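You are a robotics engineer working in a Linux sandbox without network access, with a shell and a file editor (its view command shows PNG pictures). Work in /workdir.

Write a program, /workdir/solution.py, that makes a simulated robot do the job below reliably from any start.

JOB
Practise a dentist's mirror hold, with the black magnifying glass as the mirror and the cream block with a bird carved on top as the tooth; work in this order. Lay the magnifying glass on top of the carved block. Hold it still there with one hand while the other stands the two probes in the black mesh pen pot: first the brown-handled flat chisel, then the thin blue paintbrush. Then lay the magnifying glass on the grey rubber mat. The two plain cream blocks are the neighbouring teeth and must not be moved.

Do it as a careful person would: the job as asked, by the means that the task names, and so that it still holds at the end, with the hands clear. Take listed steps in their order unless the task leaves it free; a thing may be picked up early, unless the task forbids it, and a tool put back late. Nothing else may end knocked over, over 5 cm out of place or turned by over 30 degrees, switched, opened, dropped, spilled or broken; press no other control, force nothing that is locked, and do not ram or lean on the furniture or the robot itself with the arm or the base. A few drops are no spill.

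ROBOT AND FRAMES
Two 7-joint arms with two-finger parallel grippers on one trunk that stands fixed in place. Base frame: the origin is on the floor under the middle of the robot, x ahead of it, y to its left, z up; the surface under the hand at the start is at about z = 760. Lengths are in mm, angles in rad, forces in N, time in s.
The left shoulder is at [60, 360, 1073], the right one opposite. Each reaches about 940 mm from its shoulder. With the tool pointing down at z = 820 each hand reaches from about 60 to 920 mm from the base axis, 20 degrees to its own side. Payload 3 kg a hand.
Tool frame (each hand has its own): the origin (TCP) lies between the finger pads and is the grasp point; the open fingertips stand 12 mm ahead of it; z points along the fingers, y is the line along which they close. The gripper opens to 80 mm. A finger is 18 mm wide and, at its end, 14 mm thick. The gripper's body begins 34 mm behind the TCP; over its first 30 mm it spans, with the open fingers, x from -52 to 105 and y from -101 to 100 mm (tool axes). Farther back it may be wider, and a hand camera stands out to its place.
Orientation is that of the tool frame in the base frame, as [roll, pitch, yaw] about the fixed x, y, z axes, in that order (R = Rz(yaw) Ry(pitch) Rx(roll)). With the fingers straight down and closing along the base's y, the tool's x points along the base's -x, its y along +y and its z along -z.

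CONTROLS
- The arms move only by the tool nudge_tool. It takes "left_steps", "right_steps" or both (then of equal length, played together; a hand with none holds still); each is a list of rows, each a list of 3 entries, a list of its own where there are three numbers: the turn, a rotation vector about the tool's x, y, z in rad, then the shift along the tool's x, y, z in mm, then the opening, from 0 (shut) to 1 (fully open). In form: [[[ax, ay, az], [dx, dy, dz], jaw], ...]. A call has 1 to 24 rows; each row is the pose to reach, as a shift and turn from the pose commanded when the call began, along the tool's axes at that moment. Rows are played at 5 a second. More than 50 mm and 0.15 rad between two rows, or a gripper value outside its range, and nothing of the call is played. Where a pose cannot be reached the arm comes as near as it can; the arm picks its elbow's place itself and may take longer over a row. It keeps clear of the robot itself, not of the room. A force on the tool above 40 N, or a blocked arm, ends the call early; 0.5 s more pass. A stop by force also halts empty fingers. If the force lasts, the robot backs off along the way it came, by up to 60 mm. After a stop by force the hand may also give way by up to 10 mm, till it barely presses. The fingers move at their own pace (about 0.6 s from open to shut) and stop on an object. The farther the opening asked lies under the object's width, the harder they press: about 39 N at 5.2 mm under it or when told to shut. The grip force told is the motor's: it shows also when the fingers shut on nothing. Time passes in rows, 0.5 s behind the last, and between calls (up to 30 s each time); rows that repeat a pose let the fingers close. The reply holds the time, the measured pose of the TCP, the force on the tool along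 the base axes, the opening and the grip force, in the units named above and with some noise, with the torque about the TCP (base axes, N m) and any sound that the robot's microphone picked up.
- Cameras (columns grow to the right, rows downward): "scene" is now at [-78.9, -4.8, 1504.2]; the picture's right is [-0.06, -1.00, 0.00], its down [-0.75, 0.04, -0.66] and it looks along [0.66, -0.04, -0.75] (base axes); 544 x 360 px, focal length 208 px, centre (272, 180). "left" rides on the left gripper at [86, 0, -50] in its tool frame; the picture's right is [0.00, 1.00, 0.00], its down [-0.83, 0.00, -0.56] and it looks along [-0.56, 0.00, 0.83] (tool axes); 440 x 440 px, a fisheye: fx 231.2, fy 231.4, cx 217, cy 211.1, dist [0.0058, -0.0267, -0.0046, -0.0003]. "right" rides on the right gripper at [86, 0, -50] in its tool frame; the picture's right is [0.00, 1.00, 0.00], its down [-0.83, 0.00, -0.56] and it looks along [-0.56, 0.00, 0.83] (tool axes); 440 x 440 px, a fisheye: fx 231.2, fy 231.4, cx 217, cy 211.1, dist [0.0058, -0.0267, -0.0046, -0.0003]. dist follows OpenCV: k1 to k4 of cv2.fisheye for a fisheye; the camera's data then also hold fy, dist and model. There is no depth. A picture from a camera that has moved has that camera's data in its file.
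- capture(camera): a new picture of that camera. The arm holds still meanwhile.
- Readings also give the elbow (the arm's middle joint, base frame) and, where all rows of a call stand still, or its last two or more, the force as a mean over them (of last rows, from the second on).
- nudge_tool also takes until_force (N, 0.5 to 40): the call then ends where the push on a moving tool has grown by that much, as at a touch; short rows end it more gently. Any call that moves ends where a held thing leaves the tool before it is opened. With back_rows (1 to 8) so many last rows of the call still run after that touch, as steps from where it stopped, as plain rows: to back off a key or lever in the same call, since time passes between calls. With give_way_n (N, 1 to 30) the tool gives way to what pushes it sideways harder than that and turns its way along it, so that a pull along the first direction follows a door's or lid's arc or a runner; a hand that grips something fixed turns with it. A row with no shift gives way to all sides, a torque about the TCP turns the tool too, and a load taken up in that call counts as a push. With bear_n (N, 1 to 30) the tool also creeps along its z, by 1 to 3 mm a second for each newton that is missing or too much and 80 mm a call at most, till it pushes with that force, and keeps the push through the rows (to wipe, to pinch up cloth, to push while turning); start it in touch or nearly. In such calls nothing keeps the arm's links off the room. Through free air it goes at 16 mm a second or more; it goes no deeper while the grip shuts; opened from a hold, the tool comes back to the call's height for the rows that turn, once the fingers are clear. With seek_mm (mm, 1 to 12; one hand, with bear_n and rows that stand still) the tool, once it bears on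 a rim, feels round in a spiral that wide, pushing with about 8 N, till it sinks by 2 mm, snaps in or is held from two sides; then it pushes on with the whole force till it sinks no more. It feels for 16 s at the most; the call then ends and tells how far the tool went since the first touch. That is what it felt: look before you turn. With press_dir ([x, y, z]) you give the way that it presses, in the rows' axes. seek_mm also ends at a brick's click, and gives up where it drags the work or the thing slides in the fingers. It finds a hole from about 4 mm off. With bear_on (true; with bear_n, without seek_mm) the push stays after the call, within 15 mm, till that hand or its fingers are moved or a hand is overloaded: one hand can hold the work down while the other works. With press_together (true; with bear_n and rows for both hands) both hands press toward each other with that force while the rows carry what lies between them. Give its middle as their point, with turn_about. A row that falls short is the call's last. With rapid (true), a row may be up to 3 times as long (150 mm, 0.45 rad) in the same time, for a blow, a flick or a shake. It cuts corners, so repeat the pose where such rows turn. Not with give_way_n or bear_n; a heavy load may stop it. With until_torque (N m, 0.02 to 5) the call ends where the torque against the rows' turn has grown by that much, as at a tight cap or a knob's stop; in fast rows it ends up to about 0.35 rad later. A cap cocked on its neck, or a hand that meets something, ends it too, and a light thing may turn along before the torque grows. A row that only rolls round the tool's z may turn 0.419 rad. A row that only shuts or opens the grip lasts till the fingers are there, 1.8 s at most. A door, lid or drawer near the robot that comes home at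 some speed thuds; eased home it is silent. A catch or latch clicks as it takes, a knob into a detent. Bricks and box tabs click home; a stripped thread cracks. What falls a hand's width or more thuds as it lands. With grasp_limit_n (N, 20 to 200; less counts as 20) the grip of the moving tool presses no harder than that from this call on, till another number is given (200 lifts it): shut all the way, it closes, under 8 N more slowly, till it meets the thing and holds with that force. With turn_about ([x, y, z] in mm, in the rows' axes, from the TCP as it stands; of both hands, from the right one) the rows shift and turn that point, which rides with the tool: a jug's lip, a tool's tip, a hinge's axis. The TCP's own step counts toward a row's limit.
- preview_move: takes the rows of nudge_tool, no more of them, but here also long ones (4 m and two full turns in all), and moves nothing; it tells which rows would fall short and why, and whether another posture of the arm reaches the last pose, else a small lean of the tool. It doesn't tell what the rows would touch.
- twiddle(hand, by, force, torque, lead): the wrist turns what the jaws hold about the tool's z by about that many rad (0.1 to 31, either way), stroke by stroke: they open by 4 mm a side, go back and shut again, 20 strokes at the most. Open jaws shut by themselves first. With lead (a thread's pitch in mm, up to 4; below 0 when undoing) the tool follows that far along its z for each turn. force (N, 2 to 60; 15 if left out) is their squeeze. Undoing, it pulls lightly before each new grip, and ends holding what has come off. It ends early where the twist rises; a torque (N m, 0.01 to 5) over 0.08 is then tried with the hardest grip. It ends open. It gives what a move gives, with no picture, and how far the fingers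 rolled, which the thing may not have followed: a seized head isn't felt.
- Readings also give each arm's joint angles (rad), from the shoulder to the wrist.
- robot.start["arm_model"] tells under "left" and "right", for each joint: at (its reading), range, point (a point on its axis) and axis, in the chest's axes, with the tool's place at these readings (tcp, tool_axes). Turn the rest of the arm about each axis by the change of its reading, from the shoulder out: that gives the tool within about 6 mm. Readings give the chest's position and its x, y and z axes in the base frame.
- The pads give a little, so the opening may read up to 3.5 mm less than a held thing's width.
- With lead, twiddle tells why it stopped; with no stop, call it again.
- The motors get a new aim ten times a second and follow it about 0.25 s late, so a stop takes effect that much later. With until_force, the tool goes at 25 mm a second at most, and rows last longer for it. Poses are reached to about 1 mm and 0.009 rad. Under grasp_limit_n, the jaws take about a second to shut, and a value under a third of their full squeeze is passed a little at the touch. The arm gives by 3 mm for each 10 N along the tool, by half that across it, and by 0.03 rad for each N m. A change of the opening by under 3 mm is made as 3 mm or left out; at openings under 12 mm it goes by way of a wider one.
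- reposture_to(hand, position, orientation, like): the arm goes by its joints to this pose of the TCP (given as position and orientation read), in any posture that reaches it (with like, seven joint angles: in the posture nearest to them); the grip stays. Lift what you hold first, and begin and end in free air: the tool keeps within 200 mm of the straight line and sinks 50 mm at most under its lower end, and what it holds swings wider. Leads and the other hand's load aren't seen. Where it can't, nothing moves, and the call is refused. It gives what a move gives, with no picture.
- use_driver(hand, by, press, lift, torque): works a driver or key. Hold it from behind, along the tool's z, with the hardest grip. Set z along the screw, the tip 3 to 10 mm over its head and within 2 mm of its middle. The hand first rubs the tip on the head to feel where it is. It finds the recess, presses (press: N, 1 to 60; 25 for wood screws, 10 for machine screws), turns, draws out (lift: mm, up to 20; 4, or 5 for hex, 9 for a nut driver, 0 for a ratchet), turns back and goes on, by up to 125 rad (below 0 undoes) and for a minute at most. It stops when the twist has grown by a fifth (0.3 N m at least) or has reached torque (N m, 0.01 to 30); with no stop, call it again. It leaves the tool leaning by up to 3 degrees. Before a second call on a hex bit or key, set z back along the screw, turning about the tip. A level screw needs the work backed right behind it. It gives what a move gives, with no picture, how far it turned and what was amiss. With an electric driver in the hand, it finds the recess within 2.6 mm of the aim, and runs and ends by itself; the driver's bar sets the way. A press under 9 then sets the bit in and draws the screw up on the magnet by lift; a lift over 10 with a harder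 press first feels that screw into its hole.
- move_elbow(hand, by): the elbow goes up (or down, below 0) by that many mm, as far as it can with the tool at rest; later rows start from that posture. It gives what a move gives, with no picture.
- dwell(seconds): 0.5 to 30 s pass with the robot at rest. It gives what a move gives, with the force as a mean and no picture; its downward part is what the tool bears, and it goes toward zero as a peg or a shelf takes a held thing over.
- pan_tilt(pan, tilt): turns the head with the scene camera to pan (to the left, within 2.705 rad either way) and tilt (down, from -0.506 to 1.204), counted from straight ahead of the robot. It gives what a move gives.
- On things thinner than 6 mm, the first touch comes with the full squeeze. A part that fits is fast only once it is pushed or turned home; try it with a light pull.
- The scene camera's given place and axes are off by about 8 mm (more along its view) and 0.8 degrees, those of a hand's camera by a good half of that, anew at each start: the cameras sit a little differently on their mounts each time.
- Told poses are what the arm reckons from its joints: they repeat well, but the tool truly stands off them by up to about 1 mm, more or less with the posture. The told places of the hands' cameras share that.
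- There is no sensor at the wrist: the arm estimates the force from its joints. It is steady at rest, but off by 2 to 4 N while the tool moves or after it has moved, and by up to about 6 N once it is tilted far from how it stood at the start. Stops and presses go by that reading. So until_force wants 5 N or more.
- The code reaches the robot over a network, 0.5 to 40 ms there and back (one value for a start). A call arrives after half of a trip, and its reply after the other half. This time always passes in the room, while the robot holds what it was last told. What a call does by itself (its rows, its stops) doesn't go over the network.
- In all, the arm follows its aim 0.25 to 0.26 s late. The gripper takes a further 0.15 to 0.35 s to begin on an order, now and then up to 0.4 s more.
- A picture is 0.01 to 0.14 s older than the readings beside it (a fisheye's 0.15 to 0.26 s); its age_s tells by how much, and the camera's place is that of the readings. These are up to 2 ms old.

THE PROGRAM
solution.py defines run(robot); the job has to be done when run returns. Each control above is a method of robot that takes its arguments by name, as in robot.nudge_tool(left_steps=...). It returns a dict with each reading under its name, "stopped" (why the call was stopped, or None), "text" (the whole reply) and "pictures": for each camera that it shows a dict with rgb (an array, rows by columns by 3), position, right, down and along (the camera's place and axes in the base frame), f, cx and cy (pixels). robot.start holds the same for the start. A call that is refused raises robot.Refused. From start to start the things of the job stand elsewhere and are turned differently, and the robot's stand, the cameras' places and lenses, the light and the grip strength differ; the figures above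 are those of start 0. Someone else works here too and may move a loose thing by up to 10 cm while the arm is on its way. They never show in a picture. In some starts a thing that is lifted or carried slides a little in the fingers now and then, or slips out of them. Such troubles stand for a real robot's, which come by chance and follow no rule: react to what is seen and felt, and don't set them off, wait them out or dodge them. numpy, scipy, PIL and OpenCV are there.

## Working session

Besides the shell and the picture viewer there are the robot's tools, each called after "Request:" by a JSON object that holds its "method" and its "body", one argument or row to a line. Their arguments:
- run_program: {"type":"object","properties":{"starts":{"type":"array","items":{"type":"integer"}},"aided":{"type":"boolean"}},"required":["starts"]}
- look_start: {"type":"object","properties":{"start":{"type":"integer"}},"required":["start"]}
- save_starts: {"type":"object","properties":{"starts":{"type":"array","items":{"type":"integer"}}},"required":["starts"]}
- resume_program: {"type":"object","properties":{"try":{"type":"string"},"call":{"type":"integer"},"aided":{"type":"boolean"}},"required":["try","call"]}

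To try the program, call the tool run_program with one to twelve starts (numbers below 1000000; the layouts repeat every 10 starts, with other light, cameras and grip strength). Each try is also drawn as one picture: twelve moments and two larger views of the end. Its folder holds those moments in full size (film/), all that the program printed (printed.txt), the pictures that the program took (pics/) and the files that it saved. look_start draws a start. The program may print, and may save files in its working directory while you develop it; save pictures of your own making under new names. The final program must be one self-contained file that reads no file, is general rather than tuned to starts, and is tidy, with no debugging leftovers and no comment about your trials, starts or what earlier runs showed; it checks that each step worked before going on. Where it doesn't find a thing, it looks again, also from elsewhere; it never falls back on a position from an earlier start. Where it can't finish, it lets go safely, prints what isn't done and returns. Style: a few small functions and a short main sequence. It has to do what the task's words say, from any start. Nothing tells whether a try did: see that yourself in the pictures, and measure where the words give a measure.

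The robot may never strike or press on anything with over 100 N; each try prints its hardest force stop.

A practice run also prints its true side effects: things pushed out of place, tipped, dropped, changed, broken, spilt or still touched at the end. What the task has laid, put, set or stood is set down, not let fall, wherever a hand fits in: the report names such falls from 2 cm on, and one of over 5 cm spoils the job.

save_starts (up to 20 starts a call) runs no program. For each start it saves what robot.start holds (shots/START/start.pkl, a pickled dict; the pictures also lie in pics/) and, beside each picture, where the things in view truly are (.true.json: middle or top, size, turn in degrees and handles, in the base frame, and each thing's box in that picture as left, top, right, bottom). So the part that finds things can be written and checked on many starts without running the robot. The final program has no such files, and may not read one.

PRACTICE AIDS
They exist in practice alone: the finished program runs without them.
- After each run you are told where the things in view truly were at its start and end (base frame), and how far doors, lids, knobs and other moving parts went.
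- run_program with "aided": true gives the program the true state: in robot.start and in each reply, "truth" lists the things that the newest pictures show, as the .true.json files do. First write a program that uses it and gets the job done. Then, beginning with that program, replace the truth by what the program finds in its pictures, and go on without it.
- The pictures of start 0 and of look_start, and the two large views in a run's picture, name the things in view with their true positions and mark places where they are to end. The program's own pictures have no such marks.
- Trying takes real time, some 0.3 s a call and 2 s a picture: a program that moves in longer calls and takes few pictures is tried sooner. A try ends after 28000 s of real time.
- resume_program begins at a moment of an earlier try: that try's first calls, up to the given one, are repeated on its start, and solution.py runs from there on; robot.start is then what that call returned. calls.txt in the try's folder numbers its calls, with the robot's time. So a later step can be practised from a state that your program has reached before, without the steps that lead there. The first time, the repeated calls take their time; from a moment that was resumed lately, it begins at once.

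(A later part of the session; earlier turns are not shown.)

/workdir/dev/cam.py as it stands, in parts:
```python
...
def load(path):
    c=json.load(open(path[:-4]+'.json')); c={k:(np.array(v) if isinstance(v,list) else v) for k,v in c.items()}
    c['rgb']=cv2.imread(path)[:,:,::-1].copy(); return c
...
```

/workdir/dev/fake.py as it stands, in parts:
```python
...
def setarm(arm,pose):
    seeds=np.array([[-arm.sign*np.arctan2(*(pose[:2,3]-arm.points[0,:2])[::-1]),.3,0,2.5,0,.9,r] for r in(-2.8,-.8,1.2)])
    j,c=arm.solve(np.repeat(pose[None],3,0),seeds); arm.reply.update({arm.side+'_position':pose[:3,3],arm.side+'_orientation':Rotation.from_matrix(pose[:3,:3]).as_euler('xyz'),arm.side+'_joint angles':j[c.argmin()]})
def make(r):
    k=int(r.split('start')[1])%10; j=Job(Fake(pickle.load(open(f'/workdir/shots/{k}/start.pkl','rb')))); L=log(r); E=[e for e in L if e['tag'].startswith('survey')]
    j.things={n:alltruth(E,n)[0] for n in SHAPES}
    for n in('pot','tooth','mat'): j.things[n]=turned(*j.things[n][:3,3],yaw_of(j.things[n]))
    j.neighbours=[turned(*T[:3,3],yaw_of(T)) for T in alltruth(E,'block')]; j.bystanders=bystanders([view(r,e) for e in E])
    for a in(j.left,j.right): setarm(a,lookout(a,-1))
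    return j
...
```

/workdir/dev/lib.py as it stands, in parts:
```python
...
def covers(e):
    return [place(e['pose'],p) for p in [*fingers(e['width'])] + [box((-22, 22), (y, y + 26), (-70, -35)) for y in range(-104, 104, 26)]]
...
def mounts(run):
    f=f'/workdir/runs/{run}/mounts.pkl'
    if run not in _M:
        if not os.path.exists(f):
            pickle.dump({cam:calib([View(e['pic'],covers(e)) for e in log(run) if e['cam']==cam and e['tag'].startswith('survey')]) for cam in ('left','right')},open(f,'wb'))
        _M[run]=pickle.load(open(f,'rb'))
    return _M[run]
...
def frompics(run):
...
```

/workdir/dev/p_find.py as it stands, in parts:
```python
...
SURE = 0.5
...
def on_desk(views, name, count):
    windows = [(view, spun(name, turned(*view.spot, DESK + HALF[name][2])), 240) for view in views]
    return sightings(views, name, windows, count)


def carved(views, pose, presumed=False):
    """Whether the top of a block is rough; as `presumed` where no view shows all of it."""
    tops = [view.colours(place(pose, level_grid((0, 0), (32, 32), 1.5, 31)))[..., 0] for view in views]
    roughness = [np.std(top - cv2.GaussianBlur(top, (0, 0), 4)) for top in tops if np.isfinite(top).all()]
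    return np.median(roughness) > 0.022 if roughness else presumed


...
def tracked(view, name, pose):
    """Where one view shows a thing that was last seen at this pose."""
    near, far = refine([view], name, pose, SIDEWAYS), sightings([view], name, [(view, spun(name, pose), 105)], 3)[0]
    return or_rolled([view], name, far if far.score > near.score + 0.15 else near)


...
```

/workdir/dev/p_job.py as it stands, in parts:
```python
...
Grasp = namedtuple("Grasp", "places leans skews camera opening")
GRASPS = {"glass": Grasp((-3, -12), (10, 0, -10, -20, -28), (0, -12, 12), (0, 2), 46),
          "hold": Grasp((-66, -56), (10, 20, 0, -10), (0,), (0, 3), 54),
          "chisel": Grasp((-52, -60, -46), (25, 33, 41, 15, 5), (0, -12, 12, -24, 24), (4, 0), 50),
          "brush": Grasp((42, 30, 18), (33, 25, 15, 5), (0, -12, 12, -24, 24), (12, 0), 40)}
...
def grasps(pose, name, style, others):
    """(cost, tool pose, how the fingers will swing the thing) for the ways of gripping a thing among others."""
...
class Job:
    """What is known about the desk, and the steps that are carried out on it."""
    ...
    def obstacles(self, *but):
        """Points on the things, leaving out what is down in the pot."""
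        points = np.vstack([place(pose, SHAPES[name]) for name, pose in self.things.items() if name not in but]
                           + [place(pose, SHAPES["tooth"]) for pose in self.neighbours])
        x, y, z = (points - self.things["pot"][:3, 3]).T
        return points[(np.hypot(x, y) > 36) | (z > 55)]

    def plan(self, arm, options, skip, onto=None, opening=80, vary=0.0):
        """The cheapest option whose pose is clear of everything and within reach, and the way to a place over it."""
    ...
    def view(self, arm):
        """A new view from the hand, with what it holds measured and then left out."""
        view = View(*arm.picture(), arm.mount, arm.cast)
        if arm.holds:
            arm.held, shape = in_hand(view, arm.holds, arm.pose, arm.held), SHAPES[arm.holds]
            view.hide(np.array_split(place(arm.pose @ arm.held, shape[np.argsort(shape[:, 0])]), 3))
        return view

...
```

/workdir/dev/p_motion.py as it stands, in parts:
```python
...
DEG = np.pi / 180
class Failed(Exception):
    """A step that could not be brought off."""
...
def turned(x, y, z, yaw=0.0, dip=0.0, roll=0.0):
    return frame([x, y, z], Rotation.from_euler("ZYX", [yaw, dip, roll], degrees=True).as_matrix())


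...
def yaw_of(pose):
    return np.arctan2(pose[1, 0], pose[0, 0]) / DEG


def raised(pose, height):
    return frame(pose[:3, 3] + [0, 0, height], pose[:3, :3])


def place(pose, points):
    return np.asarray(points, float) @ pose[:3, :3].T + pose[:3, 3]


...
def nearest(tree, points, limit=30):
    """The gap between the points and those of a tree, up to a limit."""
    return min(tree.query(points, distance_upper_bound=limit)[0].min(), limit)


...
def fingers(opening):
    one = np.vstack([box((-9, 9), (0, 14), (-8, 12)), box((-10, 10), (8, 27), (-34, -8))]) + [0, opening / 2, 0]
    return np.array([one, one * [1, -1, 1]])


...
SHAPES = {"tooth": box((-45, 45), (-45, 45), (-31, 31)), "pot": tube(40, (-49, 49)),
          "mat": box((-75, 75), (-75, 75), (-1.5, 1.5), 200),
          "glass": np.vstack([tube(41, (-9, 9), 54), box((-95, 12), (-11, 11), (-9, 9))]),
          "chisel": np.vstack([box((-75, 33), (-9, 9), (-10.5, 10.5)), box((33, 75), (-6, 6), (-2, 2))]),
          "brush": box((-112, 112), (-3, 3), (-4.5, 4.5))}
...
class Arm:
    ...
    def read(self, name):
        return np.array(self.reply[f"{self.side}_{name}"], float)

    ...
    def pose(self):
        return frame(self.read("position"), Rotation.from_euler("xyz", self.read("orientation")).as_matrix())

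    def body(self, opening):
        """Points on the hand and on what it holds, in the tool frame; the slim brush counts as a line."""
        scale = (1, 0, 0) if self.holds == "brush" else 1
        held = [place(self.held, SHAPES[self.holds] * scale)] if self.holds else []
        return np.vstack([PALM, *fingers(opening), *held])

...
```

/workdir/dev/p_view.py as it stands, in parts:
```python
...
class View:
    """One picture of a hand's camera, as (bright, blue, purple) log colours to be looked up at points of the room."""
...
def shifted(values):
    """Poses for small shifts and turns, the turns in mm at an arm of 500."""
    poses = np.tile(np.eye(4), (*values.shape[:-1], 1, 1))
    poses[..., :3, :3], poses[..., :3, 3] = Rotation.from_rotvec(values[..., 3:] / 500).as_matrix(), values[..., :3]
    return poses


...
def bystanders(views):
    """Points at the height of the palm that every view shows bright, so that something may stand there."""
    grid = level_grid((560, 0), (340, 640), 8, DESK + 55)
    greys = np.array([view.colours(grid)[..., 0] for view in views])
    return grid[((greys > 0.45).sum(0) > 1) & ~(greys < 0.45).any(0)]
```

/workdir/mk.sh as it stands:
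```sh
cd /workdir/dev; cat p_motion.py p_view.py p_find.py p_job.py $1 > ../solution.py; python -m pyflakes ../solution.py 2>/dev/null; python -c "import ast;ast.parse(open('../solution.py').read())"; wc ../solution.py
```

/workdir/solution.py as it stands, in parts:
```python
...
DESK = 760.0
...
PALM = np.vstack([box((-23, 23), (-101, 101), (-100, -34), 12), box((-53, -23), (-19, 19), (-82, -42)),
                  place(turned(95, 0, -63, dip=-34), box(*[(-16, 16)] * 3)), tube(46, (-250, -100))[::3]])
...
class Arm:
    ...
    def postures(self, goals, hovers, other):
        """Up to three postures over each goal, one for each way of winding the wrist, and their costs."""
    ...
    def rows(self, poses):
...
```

```bash
cd /workdir/dev && cat > inv8.py <<'E'
exec(open('/workdir/dev/fake.py').read())
from multiprocessing import Pool
def state(r):
    f=f'/tmp/st_{r}.pkl'
    if not os.path.exists(f):
        L=frompics(r); V=[view(r,e) for e in L[:10]]
        found={n:on_desk(V,n,40 if n=='tooth' else 20) for n in('tooth','chisel')}
        nb=[p for s,p in found['tooth'] if s>SURE and not carved(V,p)]
        k=next(k for k in range(10,len(L)) if L[k]['cam']=='left')
        G=tracked(view(r,L[k-2]),'glass',turned(570,-106,829.5,90)).pose
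        pickle.dump((nb,bystanders(V),found['chisel'][0].pose,G,raised(L[k-1]['pose'],-6)),open(f,'wb'))
    return pickle.load(open(f,'rb'))
def one(r):
    j=make('012_start14'); j.neighbours,j.bystanders,j.things['chisel'],j.things['glass'],rp=state(r); setarm(j.right,rp)
    P=j.things['chisel']; out=[[(p[:2,3]-(644,204)).round().tolist()+[round((yaw_of(p)-135+45)%90-45)] for p in j.neighbours if p[1,3]>0],(P[:2,3]-(609,71)).round().tolist()]
    true=cKDTree(place(turned(644,204,791,135),SHAPES['tooth']))
    for places,skews in VAR:
        try: o,_=j.plan(j.left,grasps(P,'chisel',GRASPS['chisel']._replace(places=places,skews=skews),cKDTree(j.obstacles('chisel','mat'))),'chisel','mat',50)
        except Unreachable: out.append(None); continue
        h=np.linalg.inv(o[1])@P; ev=cKDTree(j.obstacles('chisel','mat'))
        out.append('sk%d al%d ln%d gap%d true%d'%(round(yaw_of(o[2])),round(-h[:3,3]@h[:3,0]),round(np.arccos(-o[1][2,2])/DEG),nearest(ev,place(o[1],j.left.body(50))),nearest(true,place(turned(609,71,P[2,3],-25)@np.linalg.inv(h),j.left.body(50)))))
    return r,out
VAR=[((-52,-60,-46),(0,-12,12,-24,24)),((-52,-58,-46,-64),(0,-12,12)),((-52,-58,-46,-64),(0,-7,7,-14,14))]
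with Pool(2) as p:
    for x in p.map(one,['037_start124','038_start134','039_start144','039_start154','039_start164','028_start114'],1): print(*x)
E
time python inv8.py
```

```text
037_start124 [[[-1.0, -2.0, 0], [-1.0, -1.0, 1], [-1.0, -1.0, 1], [-2.0, -2.0, 0], [-2.0, -2.0, 0], [0.0, 1.0, 1], [-1.0, -3.0, -1], [-0.0, -3.0, -1], [0.0, -5.0, 3], [1.0, -3.0, -3]], [-0.0, -3.0], 'sk12 al-60 ln33 gap8 true9', 'sk12 al-64 ln33 gap10 true10', 'sk14 al-64 ln33 gap13 true12']
038_start134 [[[-2.0, 1.0, 0], [-2.0, 1.0, 0], [-2.0, 1.0, 0], [-2.0, 1.0, 0], [-2.0, 1.0, 1], [-0.0, 2.0, 1], [1.0, 1.0, 2], [5.0, 5.0, 1]], [-1.0, -1.0], 'sk12 al-60 ln33 gap10 true9', 'sk12 al-64 ln33 gap11 true10', 'sk14 al-64 ln33 gap13 true12']
039_start144 [[[-0.0, 2.0, 1], [-1.0, 2.0, 1], [-0.0, 2.0, 1], [-1.0, 1.0, 0], [-1.0, 2.0, 2], [1.0, -2.0, -2], [2.0, 6.0, 1], [5.0, -4.0, 2], [6.0, 4.0, 1]], [-0.0, 1.0], 'sk12 al-60 ln33 gap10 true9', 'sk12 al-64 ln33 gap11 true10', 'sk14 al-64 ln33 gap13 true12']
039_start154 [[[-1.0, 0.0, 0], [-1.0, 0.0, 0], [-1.0, 1.0, 0], [-1.0, 0.0, 0], [0.0, 2.0, 2], [0.0, -1.0, 1], [1.0, -1.0, 0], [1.0, -0.0, 5], [5.0, 5.0, 0], [4.0, -2.0, 3]], [2.0, -0.0], 'sk12 al-60 ln33 gap7 true9', 'sk12 al-64 ln33 gap8 true10', 'sk14 al-64 ln33 gap11 true12']
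039_start164 [[[-2.0, 1.0, 0], [-2.0, 1.0, 0], [-2.0, 1.0, 0], [-1.0, 1.0, 0], [-1.0, 1.0, 1], [-1.0, 2.0, 1], [-1.0, -1.0, 2], [-0.0, 1.0, -1]], [-0.0, -1.0], 'sk12 al-60 ln33 gap9 true9', 'sk12 al-64 ln33 gap10 true10', 'sk14 al-64 ln33 gap12 true12']
028_start114 [[[-2.0, -0.0, 0], [-2.0, -0.0, 0], [-2.0, -0.0, 0], [-2.0, -0.0, 0], [-1.0, 1.0, 2], [-0.0, 3.0, 1], [-1.0, -1.0, 0], [3.0, 0.0, 1], [-1.0, 4.0, -1]], [1.0, -1.0], 'sk12 al-60 ln33 gap9 true9', 'sk12 al-64 ln33 gap11 true10', 'sk14 al-64 ln33 gap12 true12']
real	0m39.023s
user	1m13.610s
sys	0m1.235s
```

```bash
cd /workdir/runs && for r in 037_start124 038_start134 039_start144 039_start154 039_start164; do python - $r <<'E'
import sys,glob,json
r=sys.argv[1]; F=[f for f in sorted(glob.glob(r+'/pics/*.png')) if '/000_' not in f]; k=next(k for k in range(10,len(F)) if 'left' in F[k])
C=[l.split() for l in open(r+'/calls.txt')]; I=[i for i,c in enumerate(C) if c[3]=='capture']
print(r,k,' '.join(c[1]+':'+c[3][:3] for c in C[I[k-1]:I[k]+1]),[round(x) for x in json.load(open(F[k][:-4]+'.json'))['position']])
E
done
```

```text
037_start124 21 109.0:cap 110.3:nud 111.7:nud 112.1:pre 117.5:nud 119.3:nud 120.3:dwe 120.3:cap [598, 83, 969]
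038_start134 26 134.9:cap 136.5:nud 138.0:nud 138.5:pre 143.8:nud 145.3:nud 146.3:dwe 146.3:cap [601, 95, 969]
039_start144 25 123.3:cap 124.7:nud 126.0:nud 126.5:pre 131.8:nud 133.4:nud 134.4:dwe 134.4:cap [600, 97, 968]
039_start154 21 108.8:cap 110.4:nud 111.7:nud 112.2:pre 117.5:nud 119.2:nud 120.2:dwe 120.2:cap [601, 87, 969]
039_start164 21 107.7:cap 109.1:nud 110.6:nud 111.0:pre 116.3:nud 118.2:nud 119.2:dwe 119.2:cap [598, 86, 969]
```

```bash
cd /workdir/dev && cat > inv9.py <<'E'
exec(open('/workdir/dev/inv8.py').read().split('def one')[0])
for r in ('039_start144','038_start134','037_start124'):
    j=make('012_start14'); j.neighbours,j.bystanders,j.things['chisel'],j.things['glass'],rp=state(r); setarm(j.right,rp)
    L=frompics(r); k=next(k for k in range(10,len(L)) if L[k]['cam']=='left')
    h=np.linalg.inv(L[k+2]['pose'])@turned(609,71,770.5,-25); print(r,'real skew %.1f'%(np.arcsin(h[1,0])/DEG),'along %.1f'%(-h[:3,3]@h[:3,0]),'lean %.0f'%(np.arccos(-L[k+2]['pose'][2,2])/DEG),'glass',j.things['glass'][:3,3].round())
    P=j.things['chisel']; O=grasps(P,'chisel',GRASPS['chisel'],cKDTree(j.obstacles('chisel','mat')))
    ev=cKDTree(j.obstacles('chisel','mat')); body=j.left.body(50); db=cKDTree(j.bystanders); rows=[]
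    for c,t,s in O:
        gap=min(*(nearest(ev,place(raised(t,z),body)) for z in (0,40,80)),place(t,PALM)[:,2].min()-DESK+8); by=nearest(db,place(t,PALM))
        if gap>6:
            hh=np.linalg.inv(t)@P; post=j.left.postures(t[None],raised(t,100)[None],j.right)[1].min()
            rows.append((c+((30-gap)/8)**2+((30-by)/16)**2+post,yaw_of(s),-hh[:3,3]@hh[:3,0],np.arccos(-t[2,2])/DEG,c,gap,by,post))
    for x in sorted(rows)[:5]: print('   total %.1f skew %.0f along %.0f lean %.0f cost %.1f gap %.1f by %.0f posture %.1f'%x)
E
python inv9.py; diff ../runs/039_start144/solution.py ../solution.py && echo same
```

```text
039_start144 real skew 23.4 along -60.6 lean 33 glass [ 570. -106.  830.]
   total 11.1 skew 12 along -60 lean 33 cost 1.5 gap 10.5 by 14 posture 2.6
   total 12.1 skew 12 along -52 lean 33 cost 0.8 gap 8.3 by 10 posture 2.4
   total 12.2 skew 12 along -60 lean 25 cost 1.2 gap 7.0 by 10 posture 1.1
   total 14.2 skew 12 along -46 lean 33 cost 1.3 gap 6.2 by 9 posture 2.3
   total 15.4 skew 12 along -60 lean 41 cost 2.4 gap 12.9 by 19 posture 8.0
038_start134 real skew 24.8 along -59.0 lean 33 glass [ 570. -103.  830.]
   total 11.2 skew 12 along -60 lean 33 cost 1.5 gap 10.3 by 14 posture 2.6
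   total 11.8 skew 12 along -60 lean 25 cost 1.2 gap 7.3 by 10 posture 1.1
   total 12.2 skew 12 along -52 lean 33 cost 0.8 gap 7.9 by 11 posture 2.4
   total 14.0 skew 12 along -46 lean 33 cost 1.3 gap 6.4 by 9 posture 2.2
   total 15.4 skew 12 along -60 lean 41 cost 2.4 gap 12.8 by 19 posture 8.0
037_start124 real skew 12.1 along -59.8 lean 33 glass [ 572. -105.  830.]
   total 12.2 skew 12 along -60 lean 33 cost 1.5 gap 8.2 by 16 posture 2.5
   total 13.1 skew 12 along -52 lean 33 cost 0.8 gap 6.1 by 14 posture 2.3
   total 15.3 skew 12 along -60 lean 41 cost 2.4 gap 12.5 by 21 posture 7.8
   total 17.6 skew 12 along -52 lean 41 cost 1.7 gap 8.2 by 16 posture 7.7
   total 19.2 skew 12 along -46 lean 41 cost 2.2 gap 6.6 by 15 posture 7.6
same
```

```bash
cd /workdir/dev && cat p_truth.py > p_tmp.py && cat >> p_tmp.py <<'E'
_take=Job.take
def take(s,arm,name,style,vary):
    if name=='chisel':
        pickle.dump(dict(things=s.things,nb=s.neighbours,by=s.bystanders,vary=vary,reply={k:v for k,v in arm.reply.items() if k!='pictures'}),open('state.pkl','wb'))
        raise Failed('state saved')
    return _take(s,arm,name,style,vary)
Job.take=take
Job.give_up=lambda s:None
E
cd .. && sh mk.sh p_tmp.py
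```

```text
 1091  6890 56770 ../solution.py
```

Request:
{"method": "run_program", "body": {
  "starts": [144],
  "aided": true
}}

```text
start 144: the program ran to its end; ended at 109 s after 80 calls; force stops 0; side effects: magnifier is still touched; picture: runs/040_start144/film.png
truly, at the start (base frame, mm): magnifying glass middle [420.0, -435.0, 769.0], turned 112.0 degrees; carved bird block middle [570.0, -79.0, 791.0], turned -112.0 degrees; flat chisel middle [609.0, 71.0, 771.0], turned -25.0 degrees; pen pot middle [333.0, 322.0, 809.0], turned 128.0 degrees; art brush middle [465.0, 34.0, 765.0], turned -79.0 degrees; rubber carving mat middle [617.0, -302.0, 761.0], turned 103.0 degrees; plain basswood block middle [644.0, 204.0, 791.0], turned 135.0 degrees; plain basswood block middle [745.0, -141.0, 791.0], turned -102.0 degrees; amplifier power switch middle [729.0, -439.0, 823.0], turned to -22.0 degrees (shut -22.0, open 22.0); source knob middle [732.0, -489.0, 822.0], turned to 0.0 degrees (shut 0.0, open 70.0); eraser middle [780.0, -330.0, 766.0], turned -70.0 degrees; volume knob middle [735.0, -545.0, 822.0], turned to 0.0 degrees (shut 0.0, open 270.0); amplifier middle [750.0, -500.0, 787.0], turned -90.0 degrees; sanding block middle [615.0, 385.0, 775.0], turned -10.0 degrees; speaker plug middle [777.0, -552.0, 826.0], turned -90.0 degrees; pencil middle [836.0, -220.0, 764.0], turned -87.0 degrees
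truly, at the end (base frame, mm): magnifying glass middle [570.0, -107.0, 829.0], turned 90.0 degrees; carved bird block middle [570.0, -79.0, 791.0], turned -112.0 degrees; flat chisel middle [609.0, 71.0, 771.0], turned -25.0 degrees; pen pot middle [333.0, 322.0, 809.0], turned 128.0 degrees; art brush middle [465.0, 34.0, 765.0], turned -79.0 degrees; rubber carving mat middle [617.0, -302.0, 761.0], turned 103.0 degrees; plain basswood block middle [644.0, 204.0, 791.0], turned 135.0 degrees; plain basswood block middle [745.0, -141.0, 791.0], turned -102.0 degrees; eraser middle [780.0, -330.0, 766.0], turned -70.0 degrees; pencil middle [836.0, -220.0, 764.0], turned -87.0 degrees; pencil middle [865.0, -220.0, 764.0], turned -92.0 degrees; amplifier power switch middle [729.0, -439.0, 823.0], turned to -22.0 degrees (shut -22.0, open 22.0); pencil middle [894.0, -221.0, 764.0], turned -97.0 degrees; source knob middle [732.0, -489.0, 822.0], turned to 0.0 degrees (shut 0.0, open 70.0); sanding block middle [615.0, 385.0, 775.0], turned -10.0 degrees; amplifier middle [750.0, -500.0, 787.0], turned -90.0 degrees
truly, parts that move: amplifier power switch turns from -22 (shut) to 22 (open) degrees: -22 at the start, -22 to -22 on the way, -22 at the end; source knob turns from 0 (shut) to 70 (open) degrees: 0 at the start, 0 to 0 on the way, 0 at the end; volume knob turns from 0 (shut) to 270 (open) degrees: 0 at the start, 0 to 0 on the way, 0 at the end; alt key slides from 0 (shut) to 3 (open) mm: -0 at the start, -0 to -0 on the way, -0 at the end; function key slides from 0 (shut) to 3 (open) mm: -0 at the start, -0 to -0 on the way, -0 at the end; control key slides from 0 (shut) to 3 (open) mm: -0 at the start, -0 to -0 on the way, -0 at the end; space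 bar slides from 0 (shut) to 3 (open) mm: -0 at the start, -0 to -0 on the way, -0 at the end; letter x key slides from 0 (shut) to 3 (open) mm: -0 at the start, -0 to -0 on the way, -0 at the end
Stopped, as state saved. Not done: stand the chisel in the pot; stand the paintbrush in the pot; lay the magnifying glass on the mat
```

```bash
cd /workdir && cp dev/final_039.py solution.py; cd dev; cat > inv10.py <<'E'
exec(open('/workdir/dev/fake.py').read())
S=pickle.load(open(glob.glob('/workdir/runs/040_start144/state.pkl')[0],'rb'))
j=make('012_start14'); j.things,j.neighbours,j.bystanders=S['things'],S['nb'],S['by']; j.left.reply.update(S['reply'])
print({n:(p[:3,3].round().tolist(),round(yaw_of(p))) for n,p in j.things.items()},S['vary']); print([p[:2,3].round().tolist() for p in j.neighbours]); print(j.left.read('joint angles'),j.right.read('joint angles'),j.right.read('elbow'))
P=j.things['chisel']; O=grasps(P,'chisel',GRASPS['chisel'],cKDTree(j.obstacles('chisel','mat')))
print('chosen skew',yaw_of(j.plan(j.left,O,'chisel','mat',50)[0][2]))
ev=cKDTree(j.obstacles('chisel','mat')); body=j.left.body(50); db=cKDTree(j.bystanders); rows=[]
for c,t,s in O:
    gap=min(*(nearest(ev,place(raised(t,z),body)) for z in (0,40,80)),place(t,PALM)[:,2].min()-DESK+8); by=nearest(db,place(t,PALM))
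    if gap>4:
        hh=np.linalg.inv(t)@P; post=j.left.postures(t[None],raised(t,100)[None],j.right)[1].min()
        rows.append((c+((30-gap)/8)**2+((30-by)/16)**2+post,yaw_of(s),-hh[:3,3]@hh[:3,0],np.arccos(-t[2,2])/DEG,c,gap,by,post))
for x in sorted(rows)[:7]: print('   total %.1f skew %.0f along %.0f lean %.0f cost %.1f gap %.1f by %.0f posture %.1f'%x)
E
python inv10.py
```

```text
{'tooth': ([569.0, -79.0, 791.0], -22), 'pot': ([333.0, 323.0, 809.0], -1), 'mat': ([617.0, -302.0, 762.0], 11), 'glass': ([570.0, -109.0, 830.0], 90), 'chisel': ([609.0, 72.0, 770.0], -24), 'brush': ([465.0, 36.0, 764.0], -79)} 0.0
[[643.0, 206.0], [643.0, 206.0], [643.0, 206.0], [643.0, 206.0], [643.0, 206.0], [645.0, 207.0], [645.0, 203.0], [746.0, -142.0], [745.0, -143.0]]
[ 0.056 -0.286 -0.091  2.265 -0.033  1.407 -0.017] [ 0.531  0.379 -0.187  2.26   0.501  0.503 -1.648] [ 234.  -276.  1335.9]
chosen skew 12.0
   total 11.3 skew 12 along -60 lean 33 cost 1.5 gap 10.3 by 13 posture 2.6
   total 12.4 skew 12 along -52 lean 33 cost 0.8 gap 8.0 by 10 posture 2.4
   total 12.4 skew 12 along -60 lean 25 cost 1.2 gap 6.7 by 9 posture 1.0
   total 13.7 skew 24 along -60 lean 33 cost 7.2 gap 13.2 by 20 posture 1.7
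   total 13.7 skew 12 along -52 lean 25 cost 0.6 gap 4.6 by 7 posture 1.1
   total 14.1 skew 24 along -60 lean 25 cost 6.9 gap 11.1 by 20 posture 1.2
   total 14.3 skew 24 along -60 lean 15 cost 7.4 gap 10.8 by 20 posture 0.8
```

```bash
cd /workdir && grep -n " 126.0 s\| 126.5 s" runs/039_start144/calls.txt; cat > solution.py <<'E'
import pickle
def run(robot):
    pickle.dump({k: v for k, v in robot.start.items() if k != "pictures"}, open("reply.pkl", "wb"))
E
```

```text
97:97 126.0 s nudge_tool
98:98 126.5 s preview_move
```

Request:
{"method": "resume_program", "body": {
  "try": "039_start144",
  "call": 97
}}

```text
start 144: the program ran to its end; ended at 126 s after 0 calls; force stops 0; side effects: magnifier is still touched; picture: runs/041_start144/film.png
truly, at the start (base frame, mm): magnifying glass middle [420.0, -435.0, 769.0], turned 112.0 degrees; carved bird block middle [570.0, -79.0, 791.0], turned -112.0 degrees; flat chisel middle [609.0, 71.0, 771.0], turned -25.0 degrees; pen pot middle [333.0, 322.0, 809.0], turned 128.0 degrees; art brush middle [465.0, 34.0, 765.0], turned -79.0 degrees; rubber carving mat middle [617.0, -302.0, 761.0], turned 103.0 degrees; plain basswood block middle [644.0, 204.0, 791.0], turned 135.0 degrees; plain basswood block middle [745.0, -141.0, 791.0], turned -102.0 degrees; amplifier power switch middle [729.0, -439.0, 823.0], turned to -22.0 degrees (shut -22.0, open 22.0); source knob middle [732.0, -489.0, 822.0], turned to 0.0 degrees (shut 0.0, open 70.0); eraser middle [780.0, -330.0, 766.0], turned -70.0 degrees; volume knob middle [735.0, -545.0, 822.0], turned to 0.0 degrees (shut 0.0, open 270.0); amplifier middle [750.0, -500.0, 787.0], turned -90.0 degrees; sanding block middle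 [615.0, 385.0, 775.0], turned -10.0 degrees; speaker plug middle [777.0, -552.0, 826.0], turned -90.0 degrees; pencil middle [836.0, -220.0, 764.0], turned -87.0 degrees
truly, at the end (base frame, mm): magnifying glass middle [570.0, -106.0, 829.0], turned 90.0 degrees; carved bird block middle [570.0, -79.0, 791.0], turned -112.0 degrees; flat chisel middle [609.0, 71.0, 771.0], turned -25.0 degrees; pen pot middle [333.0, 322.0, 809.0], turned 128.0 degrees; art brush middle [465.0, 34.0, 765.0], turned -79.0 degrees; rubber carving mat middle [617.0, -302.0, 761.0], turned 103.0 degrees; plain basswood block middle [644.0, 204.0, 791.0], turned 135.0 degrees; plain basswood block middle [745.0, -141.0, 791.0], turned -102.0 degrees; eraser middle [780.0, -330.0, 766.0], turned -70.0 degrees; pencil middle [836.0, -220.0, 764.0], turned -87.0 degrees; pencil middle [865.0, -220.0, 764.0], turned -92.0 degrees; amplifier power switch middle [729.0, -439.0, 823.0], turned to -22.0 degrees (shut -22.0, open 22.0); pencil middle [894.0, -221.0, 764.0], turned -97.0 degrees; source knob middle [732.0, -489.0, 822.0], turned to 0.0 degrees (shut 0.0, open 70.0); sanding block middle [615.0, 385.0, 775.0], turned -10.0 degrees; amplifier middle [750.0, -500.0, 787.0], turned -90.0 degrees
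truly, parts that move: amplifier power switch turns from -22 (shut) to 22 (open) degrees: -22 at the start, -22 to -22 on the way, -22 at the end; source knob turns from 0 (shut) to 70 (open) degrees: 0 at the start, 0 to 0 on the way, 0 at the end; volume knob turns from 0 (shut) to 270 (open) degrees: 0 at the start, 0 to 0 on the way, 0 at the end; alt key slides from 0 (shut) to 3 (open) mm: -0 at the start, -0 to -0 on the way, -0 at the end; function key slides from 0 (shut) to 3 (open) mm: -0 at the start, -0 to -0 on the way, -0 at the end; control key slides from 0 (shut) to 3 (open) mm: -0 at the start, -0 to -0 on the way, -0 at the end; space bar slides from 0 (shut) to 3 (open) mm: -0 at the start, -0 to -0 on the way, -0 at the end; letter x key slides from 0 (shut) to 3 (open) mm: -0 at the start, -0 to -0 on the way, -0 at the end
```

```bash
cd /workdir && cp dev/final_039.py solution.py; ls -d runs/04*; cd dev; sed -i "s#j.left.reply.update(S\['reply'\])#j.left.reply.update(pickle.load(open(glob.glob('/workdir/runs/04[1-9]*/reply.pkl')[0],'rb')))#" inv10.py; python inv10.py | tail -9
```

```text
runs/040_start144
runs/041_start144
[ 0.058 -0.288 -0.091  2.265 -0.035  1.405 -0.019] [ 0.604  0.384 -0.257  2.257  0.545  0.515 -1.67 ] [ 230.  -268.  1335.9]
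chosen skew 12.0
   total 11.3 skew 12 along -60 lean 33 cost 1.5 gap 10.3 by 13 posture 2.6
   total 12.4 skew 12 along -52 lean 33 cost 0.8 gap 8.0 by 10 posture 2.4
   total 12.4 skew 12 along -60 lean 25 cost 1.2 gap 6.7 by 9 posture 1.0
   total 13.7 skew 24 along -60 lean 33 cost 7.2 gap 13.2 by 20 posture 1.7
   total 13.7 skew 12 along -52 lean 25 cost 0.6 gap 4.6 by 7 posture 1.1
   total 14.1 skew 24 along -60 lean 25 cost 6.9 gap 11.1 by 20 posture 1.2
   total 14.3 skew 24 along -60 lean 15 cost 7.4 gap 10.8 by 20 posture 0.8
```

```bash
cd /workdir/dev && cat > inv11.py <<'E'
exec(open('/workdir/dev/fake.py').read())
from multiprocessing import Pool
C=turned(609,71,770.5,-25); far=cKDTree([[0,0,0]]); body=np.vstack([PALM,*fingers(50)])
def pts(al): return place(min(grasps(C,'chisel',Grasp((al,),(33,),(12,),(4,0),50),far),key=lambda o:o[0])[1],body)
def one(a):
    r,s=a; L=frompics(r); m=mounts(r); R=np.random.default_rng(s)
    V=[View(e['pic'],covers(e),m[e['cam']][0]@shifted(R.normal(size=6)*.05*(s>0)),m[e['cam']][1]) for e in L[:10]]
    B=[x for x in on_desk(V,'tooth',40) if x.score>SURE and not carved(V,x.pose) and x.pose[1,3]>100]
    g=lambda B,al:nearest(cKDTree(np.vstack([place(x.pose,SHAPES['tooth']) for x in B])),pts(al))
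    K=[x for x in B if x.score>B[0].score-.08]
    return '%s all %.1f kept(%d/%d) %.1f at -64 %.1f'%(r[-3:],g(B,-60),len(K),len(B),g(K,-60),g(K,-64))
with Pool(2) as p: print(' | '.join(p.map(one,[(r,s) for r in('038_start134','039_start144','039_start154') for s in range(5)],1)))
E
time python inv11.py
```

```text
134 all 8.0 kept(7/8) 8.0 at -64 9.4 | 134 all 7.9 kept(8/10) 7.9 at -64 9.0 | 134 all 5.3 kept(7/9) 7.9 at -64 9.0 | 134 all 7.8 kept(7/7) 7.8 at -64 8.9 | 134 all 7.9 kept(8/9) 7.9 at -64 9.1 | 144 all 9.0 kept(6/9) 9.0 at -64 9.9 | 144 all 9.0 kept(8/10) 9.0 at -64 10.0 | 144 all 9.2 kept(8/9) 9.2 at -64 10.1 | 144 all 9.0 kept(6/9) 9.0 at -64 10.0 | 144 all 8.9 kept(8/9) 8.9 at -64 9.8 | 154 all 6.6 kept(7/10) 8.8 at -64 9.2 | 154 all 7.4 kept(7/9) 8.9 at -64 9.7 | 154 all 7.5 kept(6/9) 7.5 at -64 8.5 | 154 all 7.3 kept(7/9) 9.0 at -64 9.7 | 154 all 6.8 kept(6/9) 9.0 at -64 9.9
real	0m47.701s
user	1m27.466s
sys	0m0.653s
```

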